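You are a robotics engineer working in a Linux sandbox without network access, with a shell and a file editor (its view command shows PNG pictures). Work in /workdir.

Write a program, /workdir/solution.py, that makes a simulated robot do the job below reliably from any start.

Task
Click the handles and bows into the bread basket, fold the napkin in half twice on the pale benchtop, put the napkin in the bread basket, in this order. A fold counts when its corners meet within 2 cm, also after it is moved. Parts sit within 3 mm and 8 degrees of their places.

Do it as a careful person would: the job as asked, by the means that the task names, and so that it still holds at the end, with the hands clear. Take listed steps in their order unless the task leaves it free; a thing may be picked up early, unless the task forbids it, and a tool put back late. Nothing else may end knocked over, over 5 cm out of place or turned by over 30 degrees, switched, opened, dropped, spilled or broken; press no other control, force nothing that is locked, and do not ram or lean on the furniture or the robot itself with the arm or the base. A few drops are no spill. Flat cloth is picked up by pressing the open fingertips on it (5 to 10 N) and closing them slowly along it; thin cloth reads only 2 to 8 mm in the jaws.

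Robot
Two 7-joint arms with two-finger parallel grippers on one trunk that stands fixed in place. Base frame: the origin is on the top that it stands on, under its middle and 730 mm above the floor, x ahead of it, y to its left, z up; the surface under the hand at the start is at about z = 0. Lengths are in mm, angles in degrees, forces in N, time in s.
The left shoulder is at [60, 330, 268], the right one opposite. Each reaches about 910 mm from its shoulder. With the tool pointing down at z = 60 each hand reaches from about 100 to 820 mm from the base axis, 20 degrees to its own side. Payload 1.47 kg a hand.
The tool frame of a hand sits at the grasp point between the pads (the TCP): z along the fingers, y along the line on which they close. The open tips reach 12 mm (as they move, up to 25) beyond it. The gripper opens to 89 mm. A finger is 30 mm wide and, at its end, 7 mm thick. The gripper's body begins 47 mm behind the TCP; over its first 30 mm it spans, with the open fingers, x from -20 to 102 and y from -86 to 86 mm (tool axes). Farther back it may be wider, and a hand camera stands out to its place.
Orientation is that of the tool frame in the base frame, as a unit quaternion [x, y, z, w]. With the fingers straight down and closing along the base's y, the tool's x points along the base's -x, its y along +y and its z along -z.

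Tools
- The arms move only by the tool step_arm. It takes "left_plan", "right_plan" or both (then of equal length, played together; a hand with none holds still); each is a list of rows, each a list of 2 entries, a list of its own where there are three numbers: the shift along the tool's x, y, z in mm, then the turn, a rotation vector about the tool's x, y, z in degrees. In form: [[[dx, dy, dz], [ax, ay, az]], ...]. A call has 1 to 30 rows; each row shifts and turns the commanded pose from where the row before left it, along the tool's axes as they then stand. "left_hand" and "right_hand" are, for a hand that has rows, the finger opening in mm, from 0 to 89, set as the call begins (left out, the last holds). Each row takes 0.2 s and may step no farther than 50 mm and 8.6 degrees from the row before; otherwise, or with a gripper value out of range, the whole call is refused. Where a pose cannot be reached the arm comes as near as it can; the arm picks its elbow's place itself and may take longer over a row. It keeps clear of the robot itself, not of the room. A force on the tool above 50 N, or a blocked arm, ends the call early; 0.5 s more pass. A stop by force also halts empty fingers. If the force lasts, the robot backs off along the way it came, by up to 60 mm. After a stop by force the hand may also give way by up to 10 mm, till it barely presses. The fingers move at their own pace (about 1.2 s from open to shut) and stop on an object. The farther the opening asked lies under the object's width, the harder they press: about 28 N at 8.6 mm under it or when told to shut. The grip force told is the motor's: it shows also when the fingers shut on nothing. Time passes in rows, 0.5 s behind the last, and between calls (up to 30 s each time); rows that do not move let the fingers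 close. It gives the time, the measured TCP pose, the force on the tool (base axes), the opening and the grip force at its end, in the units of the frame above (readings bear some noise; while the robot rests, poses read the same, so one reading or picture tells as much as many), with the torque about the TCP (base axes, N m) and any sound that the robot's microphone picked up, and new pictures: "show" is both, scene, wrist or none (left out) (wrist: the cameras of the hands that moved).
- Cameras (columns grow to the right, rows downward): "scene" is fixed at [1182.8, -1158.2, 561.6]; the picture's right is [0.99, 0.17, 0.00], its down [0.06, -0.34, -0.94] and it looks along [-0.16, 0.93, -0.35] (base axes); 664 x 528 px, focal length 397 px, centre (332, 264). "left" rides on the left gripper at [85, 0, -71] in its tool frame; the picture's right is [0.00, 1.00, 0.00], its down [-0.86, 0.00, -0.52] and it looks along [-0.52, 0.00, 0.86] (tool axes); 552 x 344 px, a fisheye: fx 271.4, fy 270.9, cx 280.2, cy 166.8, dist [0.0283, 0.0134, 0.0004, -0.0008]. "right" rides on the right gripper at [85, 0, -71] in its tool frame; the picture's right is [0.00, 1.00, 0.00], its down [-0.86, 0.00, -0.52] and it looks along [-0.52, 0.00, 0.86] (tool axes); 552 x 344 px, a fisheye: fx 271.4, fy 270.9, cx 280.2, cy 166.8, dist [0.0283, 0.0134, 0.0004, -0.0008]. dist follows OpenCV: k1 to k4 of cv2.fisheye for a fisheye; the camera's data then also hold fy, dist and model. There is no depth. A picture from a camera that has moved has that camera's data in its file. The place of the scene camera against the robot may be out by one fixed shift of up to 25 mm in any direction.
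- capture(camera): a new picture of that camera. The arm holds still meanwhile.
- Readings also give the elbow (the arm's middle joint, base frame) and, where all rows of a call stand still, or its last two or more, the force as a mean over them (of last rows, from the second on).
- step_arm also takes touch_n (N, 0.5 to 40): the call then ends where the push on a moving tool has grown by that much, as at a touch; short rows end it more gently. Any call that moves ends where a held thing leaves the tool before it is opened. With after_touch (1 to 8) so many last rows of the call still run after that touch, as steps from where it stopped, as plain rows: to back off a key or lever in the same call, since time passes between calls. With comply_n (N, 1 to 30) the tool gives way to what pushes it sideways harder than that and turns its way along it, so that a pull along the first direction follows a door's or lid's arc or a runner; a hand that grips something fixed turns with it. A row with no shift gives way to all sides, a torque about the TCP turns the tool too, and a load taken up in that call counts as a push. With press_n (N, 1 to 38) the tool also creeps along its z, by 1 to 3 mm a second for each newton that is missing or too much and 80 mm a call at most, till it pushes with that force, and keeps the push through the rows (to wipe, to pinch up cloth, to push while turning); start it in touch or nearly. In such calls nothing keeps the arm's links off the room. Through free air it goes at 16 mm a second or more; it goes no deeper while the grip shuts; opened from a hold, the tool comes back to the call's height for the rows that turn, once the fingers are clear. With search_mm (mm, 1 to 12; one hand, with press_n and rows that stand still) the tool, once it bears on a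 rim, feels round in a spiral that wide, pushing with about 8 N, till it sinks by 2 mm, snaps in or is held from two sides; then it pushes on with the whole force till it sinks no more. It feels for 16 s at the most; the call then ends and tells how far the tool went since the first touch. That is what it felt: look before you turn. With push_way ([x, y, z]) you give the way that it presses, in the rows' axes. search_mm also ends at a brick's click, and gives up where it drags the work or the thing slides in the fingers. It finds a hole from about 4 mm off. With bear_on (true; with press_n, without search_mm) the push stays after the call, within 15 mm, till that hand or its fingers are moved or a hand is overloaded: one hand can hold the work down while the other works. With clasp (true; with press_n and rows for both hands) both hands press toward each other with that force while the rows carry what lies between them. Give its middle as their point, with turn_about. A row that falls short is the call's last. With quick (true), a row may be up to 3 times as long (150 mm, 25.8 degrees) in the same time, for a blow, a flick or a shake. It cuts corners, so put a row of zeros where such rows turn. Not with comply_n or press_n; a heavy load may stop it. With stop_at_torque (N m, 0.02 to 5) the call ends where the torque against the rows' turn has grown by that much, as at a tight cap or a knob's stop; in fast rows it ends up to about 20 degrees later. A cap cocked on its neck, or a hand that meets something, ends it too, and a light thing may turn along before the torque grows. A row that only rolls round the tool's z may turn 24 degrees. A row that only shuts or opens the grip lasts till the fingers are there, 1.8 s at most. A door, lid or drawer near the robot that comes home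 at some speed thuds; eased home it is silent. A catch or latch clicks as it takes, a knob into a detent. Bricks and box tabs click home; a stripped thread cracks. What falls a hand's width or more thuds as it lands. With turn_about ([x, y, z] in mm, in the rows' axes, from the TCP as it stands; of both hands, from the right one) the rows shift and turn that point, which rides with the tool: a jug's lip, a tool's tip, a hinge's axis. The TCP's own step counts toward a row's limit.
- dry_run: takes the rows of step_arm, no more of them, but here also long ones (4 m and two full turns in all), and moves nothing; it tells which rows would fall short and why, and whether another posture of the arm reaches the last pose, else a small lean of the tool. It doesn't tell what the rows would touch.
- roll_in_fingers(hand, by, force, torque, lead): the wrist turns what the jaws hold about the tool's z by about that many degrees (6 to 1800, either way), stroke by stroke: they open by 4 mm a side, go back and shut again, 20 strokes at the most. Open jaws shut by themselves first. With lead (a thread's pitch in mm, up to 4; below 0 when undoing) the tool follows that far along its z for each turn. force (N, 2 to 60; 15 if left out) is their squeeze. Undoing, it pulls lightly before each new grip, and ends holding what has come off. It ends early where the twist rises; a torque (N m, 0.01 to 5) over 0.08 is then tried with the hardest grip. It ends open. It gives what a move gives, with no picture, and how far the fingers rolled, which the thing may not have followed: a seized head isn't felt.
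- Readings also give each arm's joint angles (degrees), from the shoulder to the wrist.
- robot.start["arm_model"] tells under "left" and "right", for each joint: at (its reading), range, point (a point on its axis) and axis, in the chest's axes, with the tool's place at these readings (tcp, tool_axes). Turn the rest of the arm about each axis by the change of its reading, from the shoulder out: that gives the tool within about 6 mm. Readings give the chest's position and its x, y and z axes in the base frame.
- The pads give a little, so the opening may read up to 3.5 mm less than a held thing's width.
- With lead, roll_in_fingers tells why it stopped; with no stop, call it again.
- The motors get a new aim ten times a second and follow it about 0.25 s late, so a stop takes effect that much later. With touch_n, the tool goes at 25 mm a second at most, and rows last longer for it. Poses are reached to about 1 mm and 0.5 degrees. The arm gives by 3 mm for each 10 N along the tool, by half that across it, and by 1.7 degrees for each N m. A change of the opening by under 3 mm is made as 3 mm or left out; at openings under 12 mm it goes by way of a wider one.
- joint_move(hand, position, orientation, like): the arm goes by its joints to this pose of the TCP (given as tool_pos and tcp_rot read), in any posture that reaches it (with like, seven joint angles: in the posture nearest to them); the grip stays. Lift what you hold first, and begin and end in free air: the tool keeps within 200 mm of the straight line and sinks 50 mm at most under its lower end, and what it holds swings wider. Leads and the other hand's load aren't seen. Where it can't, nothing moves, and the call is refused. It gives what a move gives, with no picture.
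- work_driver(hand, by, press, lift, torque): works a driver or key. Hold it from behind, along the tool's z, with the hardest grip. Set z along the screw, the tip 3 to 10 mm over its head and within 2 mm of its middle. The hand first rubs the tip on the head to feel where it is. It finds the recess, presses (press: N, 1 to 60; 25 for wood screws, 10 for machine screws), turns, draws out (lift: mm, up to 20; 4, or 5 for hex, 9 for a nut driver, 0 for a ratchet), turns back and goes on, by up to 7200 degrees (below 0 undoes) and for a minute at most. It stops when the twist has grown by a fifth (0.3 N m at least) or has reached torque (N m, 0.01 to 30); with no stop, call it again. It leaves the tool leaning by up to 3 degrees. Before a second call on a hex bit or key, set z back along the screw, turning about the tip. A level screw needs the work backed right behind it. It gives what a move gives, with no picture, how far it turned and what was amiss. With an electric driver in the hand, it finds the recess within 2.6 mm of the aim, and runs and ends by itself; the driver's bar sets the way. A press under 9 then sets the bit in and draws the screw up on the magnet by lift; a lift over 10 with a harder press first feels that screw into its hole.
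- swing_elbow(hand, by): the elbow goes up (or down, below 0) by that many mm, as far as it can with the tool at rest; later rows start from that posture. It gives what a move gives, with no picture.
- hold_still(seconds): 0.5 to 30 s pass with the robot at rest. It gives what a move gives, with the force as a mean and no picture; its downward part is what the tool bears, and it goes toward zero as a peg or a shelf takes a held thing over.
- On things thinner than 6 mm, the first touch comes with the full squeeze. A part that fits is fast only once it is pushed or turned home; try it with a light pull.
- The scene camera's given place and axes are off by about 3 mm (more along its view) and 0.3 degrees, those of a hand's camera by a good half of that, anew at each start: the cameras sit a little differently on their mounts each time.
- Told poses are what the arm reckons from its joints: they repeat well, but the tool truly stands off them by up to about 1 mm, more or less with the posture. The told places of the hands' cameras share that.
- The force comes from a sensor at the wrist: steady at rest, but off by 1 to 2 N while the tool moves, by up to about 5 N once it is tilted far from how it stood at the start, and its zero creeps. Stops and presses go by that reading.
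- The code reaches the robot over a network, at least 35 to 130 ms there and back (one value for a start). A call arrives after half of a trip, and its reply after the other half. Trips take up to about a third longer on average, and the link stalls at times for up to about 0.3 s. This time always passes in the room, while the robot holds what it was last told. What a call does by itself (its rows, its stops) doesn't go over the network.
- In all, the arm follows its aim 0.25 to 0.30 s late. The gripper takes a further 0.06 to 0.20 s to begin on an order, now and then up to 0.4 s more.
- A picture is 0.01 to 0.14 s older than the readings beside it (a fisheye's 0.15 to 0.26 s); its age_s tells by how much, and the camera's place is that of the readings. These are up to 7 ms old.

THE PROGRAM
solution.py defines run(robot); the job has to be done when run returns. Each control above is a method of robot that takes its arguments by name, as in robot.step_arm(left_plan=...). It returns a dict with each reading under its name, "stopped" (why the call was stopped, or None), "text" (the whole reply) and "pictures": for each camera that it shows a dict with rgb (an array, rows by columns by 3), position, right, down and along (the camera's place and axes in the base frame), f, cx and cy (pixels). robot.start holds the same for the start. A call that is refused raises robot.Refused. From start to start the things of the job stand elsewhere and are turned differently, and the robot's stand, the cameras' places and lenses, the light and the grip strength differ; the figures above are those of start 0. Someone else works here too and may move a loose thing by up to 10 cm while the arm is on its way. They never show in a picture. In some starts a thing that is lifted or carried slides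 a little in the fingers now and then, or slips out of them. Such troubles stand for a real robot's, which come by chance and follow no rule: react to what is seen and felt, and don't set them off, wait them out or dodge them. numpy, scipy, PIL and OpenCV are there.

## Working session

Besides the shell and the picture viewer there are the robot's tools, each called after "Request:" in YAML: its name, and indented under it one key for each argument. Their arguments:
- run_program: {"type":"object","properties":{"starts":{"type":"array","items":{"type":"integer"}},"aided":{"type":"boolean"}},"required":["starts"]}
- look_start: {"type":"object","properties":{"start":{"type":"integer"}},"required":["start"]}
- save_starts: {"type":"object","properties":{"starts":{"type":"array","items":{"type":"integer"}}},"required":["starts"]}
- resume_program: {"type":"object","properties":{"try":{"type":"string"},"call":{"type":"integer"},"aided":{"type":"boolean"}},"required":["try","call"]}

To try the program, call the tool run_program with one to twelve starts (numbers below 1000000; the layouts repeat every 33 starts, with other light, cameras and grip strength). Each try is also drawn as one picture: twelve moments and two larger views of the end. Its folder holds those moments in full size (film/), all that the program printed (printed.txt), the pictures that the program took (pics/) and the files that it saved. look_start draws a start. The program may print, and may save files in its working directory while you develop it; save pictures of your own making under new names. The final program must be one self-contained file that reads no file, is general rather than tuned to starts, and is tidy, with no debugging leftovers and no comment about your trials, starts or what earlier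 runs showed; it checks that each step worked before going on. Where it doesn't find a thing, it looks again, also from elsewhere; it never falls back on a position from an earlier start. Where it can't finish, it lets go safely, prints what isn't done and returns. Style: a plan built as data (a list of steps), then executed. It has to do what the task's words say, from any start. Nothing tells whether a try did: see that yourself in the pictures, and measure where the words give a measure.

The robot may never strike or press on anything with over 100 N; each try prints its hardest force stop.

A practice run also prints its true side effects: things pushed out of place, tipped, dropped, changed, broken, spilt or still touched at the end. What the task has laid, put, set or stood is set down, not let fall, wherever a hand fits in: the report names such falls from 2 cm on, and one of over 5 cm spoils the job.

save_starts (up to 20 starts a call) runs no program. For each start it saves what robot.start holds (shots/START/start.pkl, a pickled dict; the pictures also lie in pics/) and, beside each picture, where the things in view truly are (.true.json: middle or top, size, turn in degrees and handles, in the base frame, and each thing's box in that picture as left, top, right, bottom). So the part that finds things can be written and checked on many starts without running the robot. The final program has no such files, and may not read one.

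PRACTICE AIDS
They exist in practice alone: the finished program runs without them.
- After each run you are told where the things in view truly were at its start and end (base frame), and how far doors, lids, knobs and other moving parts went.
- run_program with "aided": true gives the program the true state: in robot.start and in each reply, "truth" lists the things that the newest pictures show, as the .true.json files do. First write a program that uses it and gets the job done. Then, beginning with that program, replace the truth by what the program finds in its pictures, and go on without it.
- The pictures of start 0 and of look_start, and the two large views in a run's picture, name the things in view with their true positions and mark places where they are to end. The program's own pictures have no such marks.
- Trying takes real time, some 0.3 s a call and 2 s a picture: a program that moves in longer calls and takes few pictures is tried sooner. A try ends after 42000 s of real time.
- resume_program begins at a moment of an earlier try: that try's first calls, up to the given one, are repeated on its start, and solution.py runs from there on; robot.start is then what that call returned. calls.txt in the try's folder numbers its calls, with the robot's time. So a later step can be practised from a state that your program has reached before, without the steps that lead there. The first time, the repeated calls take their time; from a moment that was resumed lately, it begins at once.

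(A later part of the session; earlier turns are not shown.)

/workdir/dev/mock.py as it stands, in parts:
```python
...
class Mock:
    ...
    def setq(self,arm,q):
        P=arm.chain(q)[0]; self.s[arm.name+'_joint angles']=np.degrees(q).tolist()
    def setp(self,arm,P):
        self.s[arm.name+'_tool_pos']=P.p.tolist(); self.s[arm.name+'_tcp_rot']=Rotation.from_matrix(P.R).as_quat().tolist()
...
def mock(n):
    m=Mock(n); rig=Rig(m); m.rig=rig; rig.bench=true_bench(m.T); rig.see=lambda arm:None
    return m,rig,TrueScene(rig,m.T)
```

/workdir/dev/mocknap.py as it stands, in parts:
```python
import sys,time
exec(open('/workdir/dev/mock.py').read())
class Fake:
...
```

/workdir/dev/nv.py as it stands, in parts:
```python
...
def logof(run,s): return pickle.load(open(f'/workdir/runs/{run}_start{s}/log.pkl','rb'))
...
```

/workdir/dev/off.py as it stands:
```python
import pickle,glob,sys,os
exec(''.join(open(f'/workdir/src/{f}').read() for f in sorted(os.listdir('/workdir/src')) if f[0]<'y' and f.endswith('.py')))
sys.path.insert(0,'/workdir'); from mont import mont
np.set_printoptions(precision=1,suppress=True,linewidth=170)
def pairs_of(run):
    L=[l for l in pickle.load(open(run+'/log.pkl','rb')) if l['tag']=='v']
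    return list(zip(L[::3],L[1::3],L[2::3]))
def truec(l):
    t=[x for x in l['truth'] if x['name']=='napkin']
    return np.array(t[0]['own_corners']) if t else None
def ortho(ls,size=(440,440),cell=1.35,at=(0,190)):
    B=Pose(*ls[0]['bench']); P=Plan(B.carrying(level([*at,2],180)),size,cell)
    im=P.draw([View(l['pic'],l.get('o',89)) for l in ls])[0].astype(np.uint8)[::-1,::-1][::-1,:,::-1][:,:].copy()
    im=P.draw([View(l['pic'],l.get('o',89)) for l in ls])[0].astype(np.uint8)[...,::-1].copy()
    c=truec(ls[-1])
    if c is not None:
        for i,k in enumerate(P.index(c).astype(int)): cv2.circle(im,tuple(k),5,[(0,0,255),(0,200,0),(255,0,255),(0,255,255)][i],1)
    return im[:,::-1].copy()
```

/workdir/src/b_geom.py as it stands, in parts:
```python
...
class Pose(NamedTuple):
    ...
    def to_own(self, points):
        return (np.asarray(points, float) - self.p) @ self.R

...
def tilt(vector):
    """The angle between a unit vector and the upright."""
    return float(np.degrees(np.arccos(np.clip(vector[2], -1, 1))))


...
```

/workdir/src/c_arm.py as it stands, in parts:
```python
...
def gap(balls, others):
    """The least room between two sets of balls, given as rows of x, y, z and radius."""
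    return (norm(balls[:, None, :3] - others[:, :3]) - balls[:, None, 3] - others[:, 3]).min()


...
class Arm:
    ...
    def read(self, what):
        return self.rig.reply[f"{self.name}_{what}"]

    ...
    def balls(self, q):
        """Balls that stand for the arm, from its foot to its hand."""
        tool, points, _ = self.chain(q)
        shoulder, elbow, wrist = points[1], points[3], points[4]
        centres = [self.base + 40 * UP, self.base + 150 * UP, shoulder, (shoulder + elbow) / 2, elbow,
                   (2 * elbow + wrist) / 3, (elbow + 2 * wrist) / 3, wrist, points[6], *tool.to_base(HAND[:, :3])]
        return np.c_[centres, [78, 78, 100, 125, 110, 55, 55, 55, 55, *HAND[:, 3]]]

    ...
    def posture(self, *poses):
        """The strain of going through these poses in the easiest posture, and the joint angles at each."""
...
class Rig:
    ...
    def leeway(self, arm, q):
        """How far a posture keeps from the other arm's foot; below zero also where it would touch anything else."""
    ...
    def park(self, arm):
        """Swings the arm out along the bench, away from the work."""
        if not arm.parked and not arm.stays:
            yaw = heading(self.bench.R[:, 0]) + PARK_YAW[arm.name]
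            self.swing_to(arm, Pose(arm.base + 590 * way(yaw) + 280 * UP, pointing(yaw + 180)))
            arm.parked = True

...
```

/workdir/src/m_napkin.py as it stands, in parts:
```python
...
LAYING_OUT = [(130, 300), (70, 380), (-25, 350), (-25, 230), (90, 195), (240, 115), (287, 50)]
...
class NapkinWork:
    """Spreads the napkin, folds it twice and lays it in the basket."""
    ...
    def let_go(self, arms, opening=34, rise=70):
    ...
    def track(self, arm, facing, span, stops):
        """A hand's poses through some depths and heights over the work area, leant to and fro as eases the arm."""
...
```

Request:
run_program:
  starts: [103,113,117,119]
  aided: true

```text
start 103: the program ran to its end; ended at 90 s after 59 calls; force stops 0; side effects: none; picture: runs/117_start103/film.png
truly, at the start (base frame, mm): rope handle middle [411.0, -567.0, 44.0], turned 91.0 degrees; rope handle middle [409.0, -517.0, 44.0], turned 91.0 degrees; twine bow middle [339.0, -362.0, 17.0], turned -45.0 degrees; twine bow middle [473.0, -417.0, 19.0], turned -103.0 degrees; twine bow middle [445.0, -322.0, 19.0], turned -47.0 degrees; napkin middle [241.0, -151.0, 15.0], its own corners [[370.0, -219.0, 1.0], [311.0, -204.0, 1.0], [131.0, -47.0, 1.0], [212.0, -187.0, 7.0]], 24% lying open; pale benchtop top [170.0, -120.0, 0.0], turned 90.0 degrees; bread basket top [355.0, 190.0, 5.0], turned 90.0 degrees; bread basket middle [355.0, 190.0, 23.0], turned 90.0 degrees
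truly, at the end (base frame, mm): rope handle middle [411.0, -567.0, 44.0], turned 91.0 degrees; rope handle middle [409.0, -517.0, 44.0], turned 91.0 degrees; twine bow middle [339.0, -362.0, 17.0], turned -45.0 degrees; twine bow middle [473.0, -417.0, 19.0], turned -103.0 degrees; twine bow middle [445.0, -322.0, 19.0], turned -47.0 degrees; napkin middle [241.0, -151.0, 15.0], its own corners [[370.0, -219.0, 1.0], [311.0, -204.0, 1.0], [131.0, -47.0, 1.0], [212.0, -187.0, 7.0]], 24% lying open; pale benchtop top [170.0, -120.0, 0.0], turned 90.0 degrees; bread basket top [355.0, 190.0, 5.0], turned 90.0 degrees; bread basket middle [355.0, 190.0, 23.0], turned 90.0 degrees; handle board middle [408.0, -457.0, 11.0], turned 91.0 degrees

start 113: the program ran to its end; ended at 51 s after 33 calls; force stops 0; side effects: none; picture: runs/117_start113/film.png
truly, at the start (base frame, mm): rope handle middle [344.0, -665.0, 44.0], turned 103.0 degrees; rope handle middle [333.0, -616.0, 44.0], turned 103.0 degrees; twine bow middle [238.0, -565.0, 14.0], turned -91.0 degrees; twine bow middle [249.0, -427.0, 10.0], turned -38.0 degrees; twine bow middle [326.0, -432.0, 19.0], turned 169.0 degrees; napkin middle [72.0, -180.0, 13.0], its own corners [[213.0, -233.0, 9.0], [148.0, -230.0, 1.0], [-28.0, -67.0, 1.0], [51.0, -247.0, 1.0]], 30% lying open; pale benchtop top [70.0, -220.0, 0.0], turned 90.0 degrees; bread basket top [255.0, 90.0, 5.0], turned 90.0 degrees; lantern foot middle [-215.0, -665.0, 83.0], turned 90.0 degrees; bread basket middle [255.0, 90.0, 23.0], turned 90.0 degrees; handle board middle [319.0, -558.0, 11.0], turned 103.0 degrees; dyed twine ball middle [-275.0, -785.0, 34.0], turned -50.0 degrees; wound flower pot middle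 [-215.0, -515.0, 38.0], turned 90.0 degrees
truly, at the end (base frame, mm): rope handle middle [344.0, -665.0, 44.0], turned 103.0 degrees; rope handle middle [333.0, -616.0, 44.0], turned 103.0 degrees; twine bow middle [238.0, -565.0, 14.0], turned -91.0 degrees; twine bow middle [249.0, -427.0, 10.0], turned -38.0 degrees; twine bow middle [326.0, -432.0, 19.0], turned 169.0 degrees; napkin middle [72.0, -180.0, 13.0], its own corners [[213.0, -233.0, 9.0], [148.0, -230.0, 1.0], [-28.0, -67.0, 1.0], [51.0, -247.0, 1.0]], 30% lying open; pale benchtop top [70.0, -220.0, 0.0], turned 90.0 degrees; bread basket top [255.0, 90.0, 5.0], turned 90.0 degrees; bread basket middle [255.0, 90.0, 23.0], turned 90.0 degrees; handle board middle [319.0, -558.0, 11.0], turned 103.0 degrees

start 117: the program ran to its end; ended at 80 s after 53 calls; force stops 0; side effects: none; picture: runs/117_start117/film.png
truly, at the start (base frame, mm): rope handle middle [329.0, -607.0, 44.0], turned 88.0 degrees; rope handle middle [331.0, -557.0, 44.0], turned 88.0 degrees; twine bow middle [379.0, -370.0, 19.0], turned 17.0 degrees; twine bow middle [310.0, -363.0, 19.0], turned 42.0 degrees; napkin middle [131.0, -168.0, 16.0], its own corners [[253.0, -235.0, 1.0], [198.0, -221.0, 1.0], [-18.0, -93.0, 1.0], [117.0, -207.0, 9.0]], 26% lying open; pale benchtop top [120.0, -170.0, 0.0], turned 90.0 degrees; bread basket top [305.0, 140.0, 5.0], turned 90.0 degrees; lantern foot middle [-165.0, -615.0, 83.0], turned 90.0 degrees; bread basket middle [305.0, 140.0, 23.0], turned 90.0 degrees; dyed twine ball middle [-225.0, -735.0, 34.0], turned -50.0 degrees; wound flower pot middle [-165.0, -465.0, 38.0], turned 90.0 degrees; handle board middle [333.0, -497.0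, 11.0], turned 88.0 degrees
truly, at the end (base frame, mm): rope handle middle [329.0, -607.0, 44.0], turned 88.0 degrees; rope handle middle [331.0, -557.0, 44.0], turned 88.0 degrees; twine bow middle [326.0, -526.0, 19.0], turned 7.0 degrees; twine bow middle [379.0, -370.0, 19.0], turned 17.0 degrees; twine bow middle [310.0, -363.0, 19.0], turned 42.0 degrees; napkin middle [131.0, -168.0, 16.0], its own corners [[253.0, -235.0, 1.0], [198.0, -221.0, 1.0], [-18.0, -93.0, 1.0], [117.0, -207.0, 9.0]], 26% lying open; pale benchtop top [120.0, -170.0, 0.0], turned 90.0 degrees; bread basket top [305.0, 140.0, 5.0], turned 90.0 degrees; bread basket middle [305.0, 140.0, 23.0], turned 90.0 degrees; handle board middle [333.0, -497.0, 11.0], turned 88.0 degrees

start 119: the program ran to its end; ended at 104 s after 73 calls; force stops 0; side effects: none; picture: runs/117_start119/film.png
truly, at the start (base frame, mm): rope handle middle [370.0, -499.0, 44.0], turned 86.0 degrees; rope handle middle [374.0, -449.0, 44.0], turned 86.0 degrees; twine bow middle [415.0, -258.0, 16.0], turned -160.0 degrees; twine bow middle [417.0, -341.0, 25.0], turned 86.0 degrees; twine bow middle [346.0, -246.0, 10.0], turned -64.0 degrees; napkin middle [241.0, -78.0, 14.0], its own corners [[370.0, -173.0, 1.0], [303.0, -131.0, 1.0], [110.0, 34.0, 1.0], [184.0, -138.0, 1.0]], 29% lying open; pale benchtop top [120.0, -70.0, 0.0], turned 90.0 degrees; bread basket top [305.0, 240.0, 5.0], turned 90.0 degrees; handle board middle [378.0, -389.0, 11.0], turned 86.0 degrees; bread basket middle [305.0, 240.0, 23.0], turned 90.0 degrees
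truly, at the end (base frame, mm): rope handle middle [370.0, -499.0, 44.0], turned 86.0 degrees; rope handle middle [374.0, -449.0, 44.0], turned 86.0 degrees; twine bow middle [415.0, -258.0, 16.0], turned -160.0 degrees; twine bow middle [417.0, -341.0, 25.0], turned 86.0 degrees; twine bow middle [346.0, -246.0, 10.0], turned -64.0 degrees; napkin middle [241.0, -78.0, 14.0], its own corners [[370.0, -173.0, 1.0], [303.0, -131.0, 1.0], [110.0, 34.0, 1.0], [184.0, -138.0, 1.0]], 29% lying open; pale benchtop top [120.0, -70.0, 0.0], turned 90.0 degrees; bread basket top [305.0, 240.0, 5.0], turned 90.0 degrees; bread basket middle [305.0, 240.0, 23.0], turned 90.0 degrees; handle board middle [378.0, -389.0, 11.0], turned 86.0 degrees
```

```bash
cd /workdir; for s in 103 113 117 119; do echo == $s; cut -c1-300 runs/117_start$s/log.txt; done
```

```text
== 103
118 y0 c2.5 front=r line[8,118]-180 [151, 13, 13, 13, 21, 21, 17, 13, 9, 8] left hand would fall short: row 2 (row 2: the arm would meet the other arm; short by 21.0 mm and 0.0 degrees; another posture of the arm reaches the last pose)
118 y0 c2.8 front=r line[8,118]0 [150, 13, 13, 13, 5, 6, 9, 13, 18, 20] left hand would fall short: row 2 (row 2: the arm would meet the other arm; short by 23.0 mm and 0.0 degrees; another posture of the arm reaches the last pose)
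118 y0 c3.2 front=r line[53,118]-180 [151, 13, 13, 13, 24, 24, 21, 16, 12, 10] left hand would fall short: row 2 (row 2: the arm would meet the other arm; short by 21.0 mm and 0.0 degrees; another posture of the arm reaches the last pose)
118 y0 c3.7 front=r line[-37,118]-180 [151, 13, 13, 13, 18, 18, 14, 10, 7, 6] left hand would fall short: row 2 (row 2: the arm would meet the other arm; short by 21.0 mm and 0.0 degrees; another posture of the arm reaches the last pose)
118 y0 c4.2 front=l line[53,118]-180 [157, 27, 27, 27, 17, 18, 21, 25, 27, 27] OK
118 y0 c4.6 front=l line[8,118]-180 [157, 27, 27, 27, 20, 21, 24, 27, 27, 27] OK
118 y0 c6.4 front=l line[53,118]-155 [157, 27, 27, 27, 27, 27, 27, 27, 26, 27] OK
118 y0 c6.8 front=l line[8,118]155 [157, 27, 27, 27, 3, 3, 8, 11, 14, 15] right hand would fall short: row 5, 6, 7 (row 5: the arm would meet the other arm; short by 28.0 mm and 5.0 degrees; another posture of the arm reaches the last pose)
118 y30 c10.1 front=l line[8,118]55 [157, 28, 27, 27, 28, 28, 26, 27, 28, 28] OK
118 y-30 c3.1 front=r line[8,118]150 [157, 27, 27, 27, 27, 27, 27, 27, 27, 27] OK
118 y-30 c3.8 front=r line[-31,140]-30 [157, 27, 27, 27, 22, 22, 27, 27, 27, 27] left hand would fall short: row 5, 6, 7 (row 5: the arm would meet the other arm; short by 72.0 mm and 0.0 degrees; another posture of the arm reaches the last pose)
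118 y-30 c4.3 front=r line[-31,140]150 [157, 27, 27, 27, 27, 27, 27, 27, 26, 23] left hand would fall short: row 9, 10 (row 9: the arm would meet the other arm; short by 14.0 mm and 0.0 degrees; another posture of the arm reaches the last pose)
118 y-30 c4.8 front=r line[47,96]150 [157, 27, 27, 27, 26, 27, 27, 27, 27, 27] OK
118 y-30 c6.4 front=l line[47,96]175 [142, 8, 8, 8, 13, 13, 16, 20, 24, 26] left hand would fall short: row 4 (row 4: the arm would meet the other arm; short by 37.0 mm and 0.0 degrees; another posture of the arm reaches the last pose)
118 y-30 c6.8 front=l line[8,118]175 [142, 8, 8, 8, 16, 17, 20, 23, 27, 27] left hand would fall short: row 4 (row 4: the arm would meet the other arm; short by 37.0 mm and 0.0 degrees; another posture of the arm reaches the last pose)
118 y-30 c8.1 front=l line[-31,140]150 [142, 8, 8, 8, 1, 2, 8, 10, 13, 15] left hand would fall short: row 4, 7 (row 4: the arm would meet the other arm; short by 37.0 mm and 0.0 degrees; no clear posture reaches the last pose from here; it does with the tool turned by [-26.0, 15.0, 0.0] degrees abo
170 y0 c2.6 front=r line[8,170]-180 [153, 15, 15, 15, 24, 24, 20, 15, 10, 8] left hand would fall short: row 2 (row 2: the arm would meet the other arm; short by 11.0 mm and 0.0 degrees; another posture of the arm reaches the last pose)
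170 y0 c2.7 front=r line[8,170]0 [152, 14, 15, 15, 7, 7, 10, 15, 21, 23] left hand would fall short: row 2 (row 2: the arm would meet the other arm; short by 11.0 mm and 0.0 degrees; another posture of the arm reaches the last pose)
170 y0 c3.3 front=r line[53,170]-180 [153, 15, 15, 15, 27, 27, 23, 19, 13, 11] left hand would fall short: row 2 (row 2: the arm would meet the other arm; short by 11.0 mm and 0.0 degrees; another posture of the arm reaches the last pose)
170 y0 c4.0 front=r line[-37,170]-180 [153, 15, 15, 15, 20, 20, 16, 12, 7, 6] left hand would fall short: row 2 (row 2: the arm would meet the other arm; short by 11.0 mm and 0.0 degrees; another posture of the arm reaches the last pose)
170 y0 c4.8 front=l line[53,170]-180 [157, 27, 27, 27, 20, 20, 24, 27, 27, 27] OK
170 y0 c4.8 front=l line[8,170]-180 [157, 27, 27, 27, 23, 23, 27, 27, 27, 27] OK
170 y0 c4.9 front=l line[8,170]0 [157, 27, 27, 27, 27, 27, 27, 27, 27, 25] OK
170 y0 c6.5 front=l line[8,170]155 [157, 27, 27, 27, 7, 7, 10, 13, 17, 18] OK
cpu 4
== 113
118 y0 c4.5 front=r line[53,118]-180 [119, 8, 9, 9, 22, 22, 18, 12, 7, 6] left hand would fall short: row 2 (row 2: the arm would meet the other arm; short by 21.0 mm and 0.0 degrees; another posture of the arm reaches the last pose)
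118 y0 c5.2 front=r line[8,118]-180 [119, 8, 9, 9, 18, 18, 14, 9, 5, 5] left hand would fall short: row 2 (row 2: the arm would meet the other arm; short by 21.0 mm and 0.0 degrees; another posture of the arm reaches the last pose)
118 y0 c7.3 front=r line[8,118]155 [119, 8, 9, 9, 27, 27, 27, 23, 16, 13] left hand would fall short: row 2, 8, 9, 10 (row 2: the arm would meet the other arm; short by 21.0 mm and 0.0 degrees; another posture of the arm reaches the last pose)
118 y0 c7.3 front=r line[53,118]155 [119, 8, 9, 9, 27, 27, 27, 27, 22, 19] left hand would fall short: row 2, 9, 10 (row 2: the arm would meet the other arm; short by 21.0 mm and 0.0 degrees; another posture of the arm reaches the last pose)
118 y-30 c4.9 front=r line[8,118]150 [157, 28, 27, 27, 27, 27, 27, 27, 19, 16] left hand would fall short: row 2, 4, 5, 8, 9, 10 (row 2: the arm would meet the other arm; short by 4.0 mm and 0.0 degrees; another posture of the arm reaches the last pose)
118 y-30 c5.0 front=r line[47,96]150 [157, 28, 27, 27, 27, 27, 27, 27, 25, 21] left hand would fall short: row 2, 4, 9, 10 (row 2: the arm would meet the other arm; short by 4.0 mm and 0.0 degrees; another posture of the arm reaches the last pose)
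118 y-30 c6.8 front=r line[47,96]175 [157, 28, 27, 27, 24, 24, 19, 14, 9, 7] left hand would fall short: row 2, 4, 5 (row 2: the arm would meet the other arm; short by 4.0 mm and 0.0 degrees; another posture of the arm reaches the last pose)
118 y-30 c7.0 front=r line[47,96]-55 [157, 27, 27, 26, 27, 27, 27, 27, 27, 28] left hand would fall short: row 2 (row 2: the arm would meet the other arm; short by 6.0 mm and 0.0 degrees; another posture of the arm reaches the last pose)
118 y-30 c10.3 front=l line[47,96]175 [157, 15, 15, 15, 24, 25, 27, 27, 27, 27] OK
170 y0 c15.7 front=r line[53,170]155 [98, 10, 11, 10, 27, 27, 27, 27, 23, 19] left hand would fall short: row 2, 8, 9, 10 (row 2: the arm would meet the other arm; short by 31.0 mm and 0.0 degrees; another posture of the arm reaches the last pose)
170 y0 c19.3 front=r line[53,170]-180 [98, 10, 11, 10, 25, 26, 20, 14, 8, 3] left hand would fall short: row 2 (row 2: the arm would meet the other arm; short by 31.0 mm and 0.0 degrees; another posture of the arm reaches the last pose)
170 y0 c22.7 front=r line[8,170]155 [98, 10, 11, 10, 27, 27, 27, 25, 16, 2] left hand would fall short: row 2, 7, 8, 9, 10 (row 2: the arm would meet the other arm; short by 31.0 mm and 0.0 degrees; another posture of the arm reaches the last pose)
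cpu 3
== 117
118 y0 c2.9 front=r line[8,118]-180 [145, 11, 12, 11, 20, 20, 16, 11, 7, 6] left hand would fall short: row 2 (row 2: the arm would meet the other arm; short by 30.0 mm and 0.0 degrees; another posture of the arm reaches the last pose)
118 y0 c3.5 front=r line[53,118]-180 [145, 11, 12, 11, 23, 24, 19, 15, 10, 8] left hand would fall short: row 2 (row 2: the arm would meet the other arm; short by 30.0 mm and 0.0 degrees; another posture of the arm reaches the last pose)
118 y0 c4.1 front=r line[-37,118]-180 [145, 11, 12, 11, 16, 16, 13, 9, 5, 5] left hand would fall short: row 2 (row 2: the arm would meet the other arm; short by 30.0 mm and 0.0 degrees; another posture of the arm reaches the last pose)
118 y0 c5.2 front=r line[8,118]155 [145, 11, 12, 11, 27, 27, 27, 27, 22, 19] left hand would fall short: row 2, 9, 10 (row 2: the arm would meet the other arm; short by 30.0 mm and 0.0 degrees; another posture of the arm reaches the last pose)
118 y0 c5.8 front=l line[53,118]-180 [158, 27, 27, 27, 24, 24, 27, 27, 27, 27] OK
118 y0 c7.2 front=l line[8,118]-180 [158, 27, 27, 27, 27, 27, 27, 27, 27, 26] OK
118 y0 c8.1 front=l line[53,118]155 [158, 27, 27, 27, 7, 8, 10, 13, 17, 18] OK
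118 y0 c8.2 front=l line[8,118]155 [158, 27, 27, 27, 9, 9, 11, 14, 18, 20] OK
118 y-30 c3.6 front=r line[8,118]150 [157, 28, 27, 27, 27, 27, 27, 27, 26, 23] left hand would fall short: row 9, 10 (row 9: the arm would meet the other arm; short by 39.0 mm and 0.0 degrees; another posture of the arm reaches the last pose)
118 y-30 c4.3 front=r line[47,96]150 [157, 28, 27, 27, 27, 27, 27, 27, 27, 27] left hand would fall short: row 10 (row 10: the arm would meet the other arm; short by 14.0 mm and 0.0 degrees; another posture of the arm reaches the last pose)
118 y-30 c5.2 front=r line[-31,140]150 [157, 28, 27, 27, 27, 27, 27, 27, 21, 18] left hand would fall short: row 9, 10 (row 9: the arm would meet the other arm; short by 86.0 mm and 0.0 degrees; another posture of the arm reaches the last pose)
118 y-30 c5.3 front=r line[8,118]175 [157, 28, 27, 27, 23, 23, 19, 14, 9, 8] left hand would fall short: row 5 (row 5: the arm would meet the other arm; short by 65.0 mm and 20.0 degrees; another posture of the arm reaches the last pose)
118 y-30 c6.9 front=l line[8,118]150 [151, 11, 11, 11, 6, 7, 9, 11, 15, 16] OK
118 y-30 c7.5 front=l line[47,96]150 [151, 11, 11, 11, -1, 0, 7, 9, 13, 14] right hand would fall short: row 5, 6 (row 5: the arm would meet the other arm; short by 21.0 mm and 0.0 degrees; another posture of the arm reaches the last pose)
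118 y-30 c7.7 front=l line[47,96]175 [151, 11, 11, 11, 18, 19, 22, 25, 27, 27] OK
118 y-30 c9.1 front=l line[8,118]175 [151, 11, 11, 11, 22, 22, 25, 27, 27, 27] OK
170 y0 c3.5 front=r line[8,170]-180 [147, 13, 13, 13, 23, 23, 18, 13, 8, 6] left hand would fall short: row 2 (row 2: the arm would meet the other arm; short by 25.0 mm and 0.0 degrees; another posture of the arm reaches the last pose)
170 y0 c4.0 front=r line[53,170]-180 [147, 13, 13, 13, 27, 27, 22, 17, 11, 9] left hand would fall short: row 2 (row 2: the arm would meet the other arm; short by 25.0 mm and 0.0 degrees; another posture of the arm reaches the last pose)
170 y0 c5.9 front=r line[8,170]155 [147, 13, 13, 13, 27, 27, 27, 27, 23, 19] left hand would fall short: row 2, 9, 10 (row 2: the arm would meet the other arm; short by 25.0 mm and 0.0 degrees; another posture of the arm reaches the last pose)
170 y0 c6.4 front=r line[-37,170]-180 [147, 13, 13, 13, 19, 19, 14, 10, 5, 5] left hand would fall short: row 2 (row 2: the arm would meet the other arm; short by 25.0 mm and 0.0 degrees; another posture of the arm reaches the last pose)
170 y0 c7.0 front=l line[53,170]-180 [157, 27, 27, 27, 27, 27, 27, 27, 27, 27] OK
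170 y0 c8.5 front=l line[53,170]-155 [157, 27, 27, 27, 27, 28, 27, 27, 27, 28] OK
170 y0 c9.0 front=l line[53,170]155 [157, 27, 27, 27, 9, 9, 12, 15, 20, 22] OK
cpu 4
== 119
118 y0 c2.4 front=r line[8,118]-180 [157, 19, 19, 19, 27, 27, 24, 19, 14, 12] left hand would fall short: row 2 (row 2: the arm would meet the other arm; short by 14.0 mm and 0.0 degrees; another posture of the arm reaches the last pose)
118 y0 c2.7 front=r line[8,118]0 [157, 18, 19, 18, 10, 10, 14, 19, 24, 26] left hand would fall short: row 2 (row 2: the arm would meet the other arm; short by 16.0 mm and 0.0 degrees; another posture of the arm reaches the last pose)
118 y0 c3.0 front=l line[8,118]0 [157, 27, 27, 27, 27, 28, 27, 27, 23, 21] OK
118 y0 c3.1 front=r line[53,118]-180 [157, 19, 19, 19, 27, 27, 27, 23, 17, 15] left hand would fall short: row 8, 9, 10 (row 8: the arm would meet the other arm; short by 15.0 mm and 0.0 degrees; no clear posture reaches the last pose from here; it does with the tool turned by [-11.0, 11.0, 0.0] deg
118 y0 c3.6 front=r line[-37,118]0 [157, 18, 19, 18, 8, 8, 11, 15, 21, 23] OK
118 y0 c3.7 front=l line[8,118]-180 [157, 27, 27, 27, 20, 20, 23, 27, 27, 27] OK
118 y0 c4.1 front=l line[53,118]-180 [157, 27, 27, 27, 16, 16, 20, 24, 27, 27] OK
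118 y0 c5.0 front=l line[8,118]25 [157, 27, 27, 27, 27, 28, 27, 27, 28, 27] OK
118 y30 c5.6 front=r line[8,118]-175 [127, -1, -1, -1, 24, 24, 20, 16, 11, 9] left hand would fall short: row 2 (row 2: the arm would meet the other arm; short by 40.0 mm and 0.0 degrees; another posture of the arm reaches the last pose)
118 y30 c6.1 front=r line[8,118]5 [125, -1, -2, -2, 8, 8, 11, 15, 21, 23] left hand would fall short: row 2 (row 2: the arm would meet the other arm; short by 40.0 mm and 0.0 degrees; another posture of the arm reaches the last pose)
118 y30 c6.3 front=r line[-31,96]-175 [127, -1, -1, -1, 20, 20, 16, 12, 8, 7] left hand would fall short: row 2 (row 2: the arm would meet the other arm; short by 40.0 mm and 0.0 degrees; another posture of the arm reaches the last pose)
118 y30 c6.5 front=r line[-31,96]5 [125, -1, -2, -2, 2, 4, 8, 12, 17, 19] left hand would fall short: row 2 (row 2: the arm would meet the other arm; short by 40.0 mm and 0.0 degrees; another posture of the arm reaches the last pose)
118 y30 c8.4 front=l line[8,118]-150 [158, 28, 27, 27, 27, 28, 27, 27, 28, 27] OK
118 y30 c10.0 front=l line[8,118]-125 [158, 28, 27, 27, 27, 28, 27, 27, 28, 27] OK
118 y30 c10.8 front=l line[-31,96]-125 [158, 28, 27, 27, 27, 28, 27, 28, 27, 27] OK
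118 y30 c11.2 front=l line[47,140]-125 [158, 28, 27, 27, 27, 28, 27, 27, 28, 28] OK
118 y-30 c3.9 front=r line[8,118]150 [156, 27, 27, 27, 28, 28, 27, 27, 27, 27] OK
118 y-30 c4.4 front=r line[-31,140]-30 [157, 27, 27, 27, 27, 27, 27, 27, 27, 27] OK
118 y-30 c4.8 front=r line[8,118]175 [156, 27, 27, 27, 27, 27, 27, 23, 17, 15] left hand would fall short: row 8, 9, 10 (row 8: the arm would meet the other arm; short by 50.0 mm and 0.0 degrees; another posture of the arm reaches the last pose)
118 y-30 c4.8 front=l line[-31,140]-30 [142, 8, 9, 9, 17, 17, 14, 11, 7, 6] OK
118 y-30 c4.9 front=l line[8,118]-5 [142, 8, 9, 9, 27, 27, 27, 24, 19, 17] OK
118 y-30 c5.0 front=r line[8,118]-5 [157, 27, 27, 27, 13, 13, 17, 22, 27, 27] left hand would fall short: row 5, 6, 7, 8, 9 (row 5: the arm would meet the robot's body; short by 83.0 mm and 15.0 degrees; another posture of the arm reaches the last pose)
118 y-30 c5.9 front=l line[47,96]175 [141, 8, 8, 8, 12, 12, 16, 20, 24, 26] OK
118 y-30 c6.0 front=l line[8,118]175 [141, 8, 8, 8, 16, 16, 19, 23, 27, 27] OK
170 y0 c2.8 front=r line[8,170]-180 [158, 22, 22, 22, 27, 27, 27, 22, 16, 13] left hand would fall short: row 8, 9, 10 (row 8: the arm would meet the other arm; short by 53.0 mm and 0.0 degrees; another posture of the arm reaches the last pose)
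170 y0 c3.1 front=r line[8,170]0 [158, 21, 22, 21, 12, 12, 16, 21, 27, 27] OK
170 y0 c3.5 front=r line[53,170]-180 [158, 22, 22, 22, 27, 27, 27, 26, 20, 17] left hand would fall short: row 9, 10 (row 9: the arm would meet the other arm; short by 85.0 mm and 0.0 degrees; another posture of the arm reaches the last pose)
170 y0 c3.5 front=l line[8,170]0 [158, 27, 27, 27, 27, 28, 27, 27, 26, 24] OK
170 y0 c4.1 front=r line[-37,170]0 [158, 21, 22, 21, 9, 9, 12, 17, 24, 26] left hand would fall short: row 5 (row 5: the arm would meet the other arm; short by 138.0 mm and 0.0 degrees; another posture of the arm reaches the last pose) right hand would fall short: row 1, 2, 3, 4, 5, 6, 7, 8, 9, 10 (
170 y0 c4.7 front=l line[8,170]-180 [158, 27, 27, 27, 23, 23, 27, 27, 27, 27] OK
170 y0 c4.7 front=l line[53,170]-180 [158, 27, 27, 27, 19, 19, 23, 27, 27, 27] OK
170 y0 c4.8 front=l line[-37,170]0 [158, 27, 27, 27, 27, 28, 27, 27, 27, 27] OK
cpu 5
```

```bash
cd /workdir && cat > /tmp/d1.py <<'EOF'
exec(open('/workdir/dev/mock.py').read()); exec(open('/workdir/dev/nv.py').read().split('\n',1)[1])
m,rig,scene=mock(30); B=rig.bench; N=NapkinWork(scene); L,R=rig.arms
l=logof(116,129)[59]; P=Pose(*l['tool']); print(l['arm'],B.to_own(P.p),tilt(-P.R[:,2]))
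def put(a,P,q=None): m.setp(a,P); m.setq(a,a.posture(P)[1][0] if q is None else q)
put(L,P)
for f in (0,90,180,-90,-180):
  for sp in (251,):
    tr=N.track(R,f,sp-6,LAYING_OUT); s,stops=R.posture(*tr)
    if stops is None: print(f,'inf'); continue
    put(R,tr[-1],stops[-1]); put(L,P); L.parked=R.parked=False
    print(f,round(s,1),round(tilt(-tr[-1].R[:,2])),np.degrees(stops[-1]).round(),'gap',gap(L.balls(L.joints)[2:],R.balls(R.joints)[2:]).round())
    N.let_go([R])
    for a in (R,L,R):
        try: rig.park(a); print('  parked',a.name)
        except Setback as e: print('  ',e,np.degrees(a.joints).round(),'gap',gap(L.balls(L.joints)[2:],R.balls(R.joints)[2:]).round(),rig.leeway(a,a.joints))
EOF
python3 /tmp/d1.py
```

```text
left [-58.  267.9 326.2] 18.067889836062637
0 3.3 30 [ -3. -17.   0. 169.  -2.  58.  88.] gap 196.0
  parked right
  parked left
  parked right
90 3.1 30 [ -3. -17.   0. 169.  -2.  58.  -2.] gap 460.0
  parked right
  parked left
  parked right
180 3.3 30 [ -3. -17.   0. 169.  -2.  58. -92.] gap 460.0
  parked right
  parked left
  parked right
-90 6.2 30 [-51. -28.  56. 168.  23.  62. 158.] gap 460.0
  parked right
  parked left
  parked right
-180 3.3 30 [ -3. -17.   0. 169.  -2.  58. -92.] gap 460.0
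  parked right
  parked left
  parked right
```

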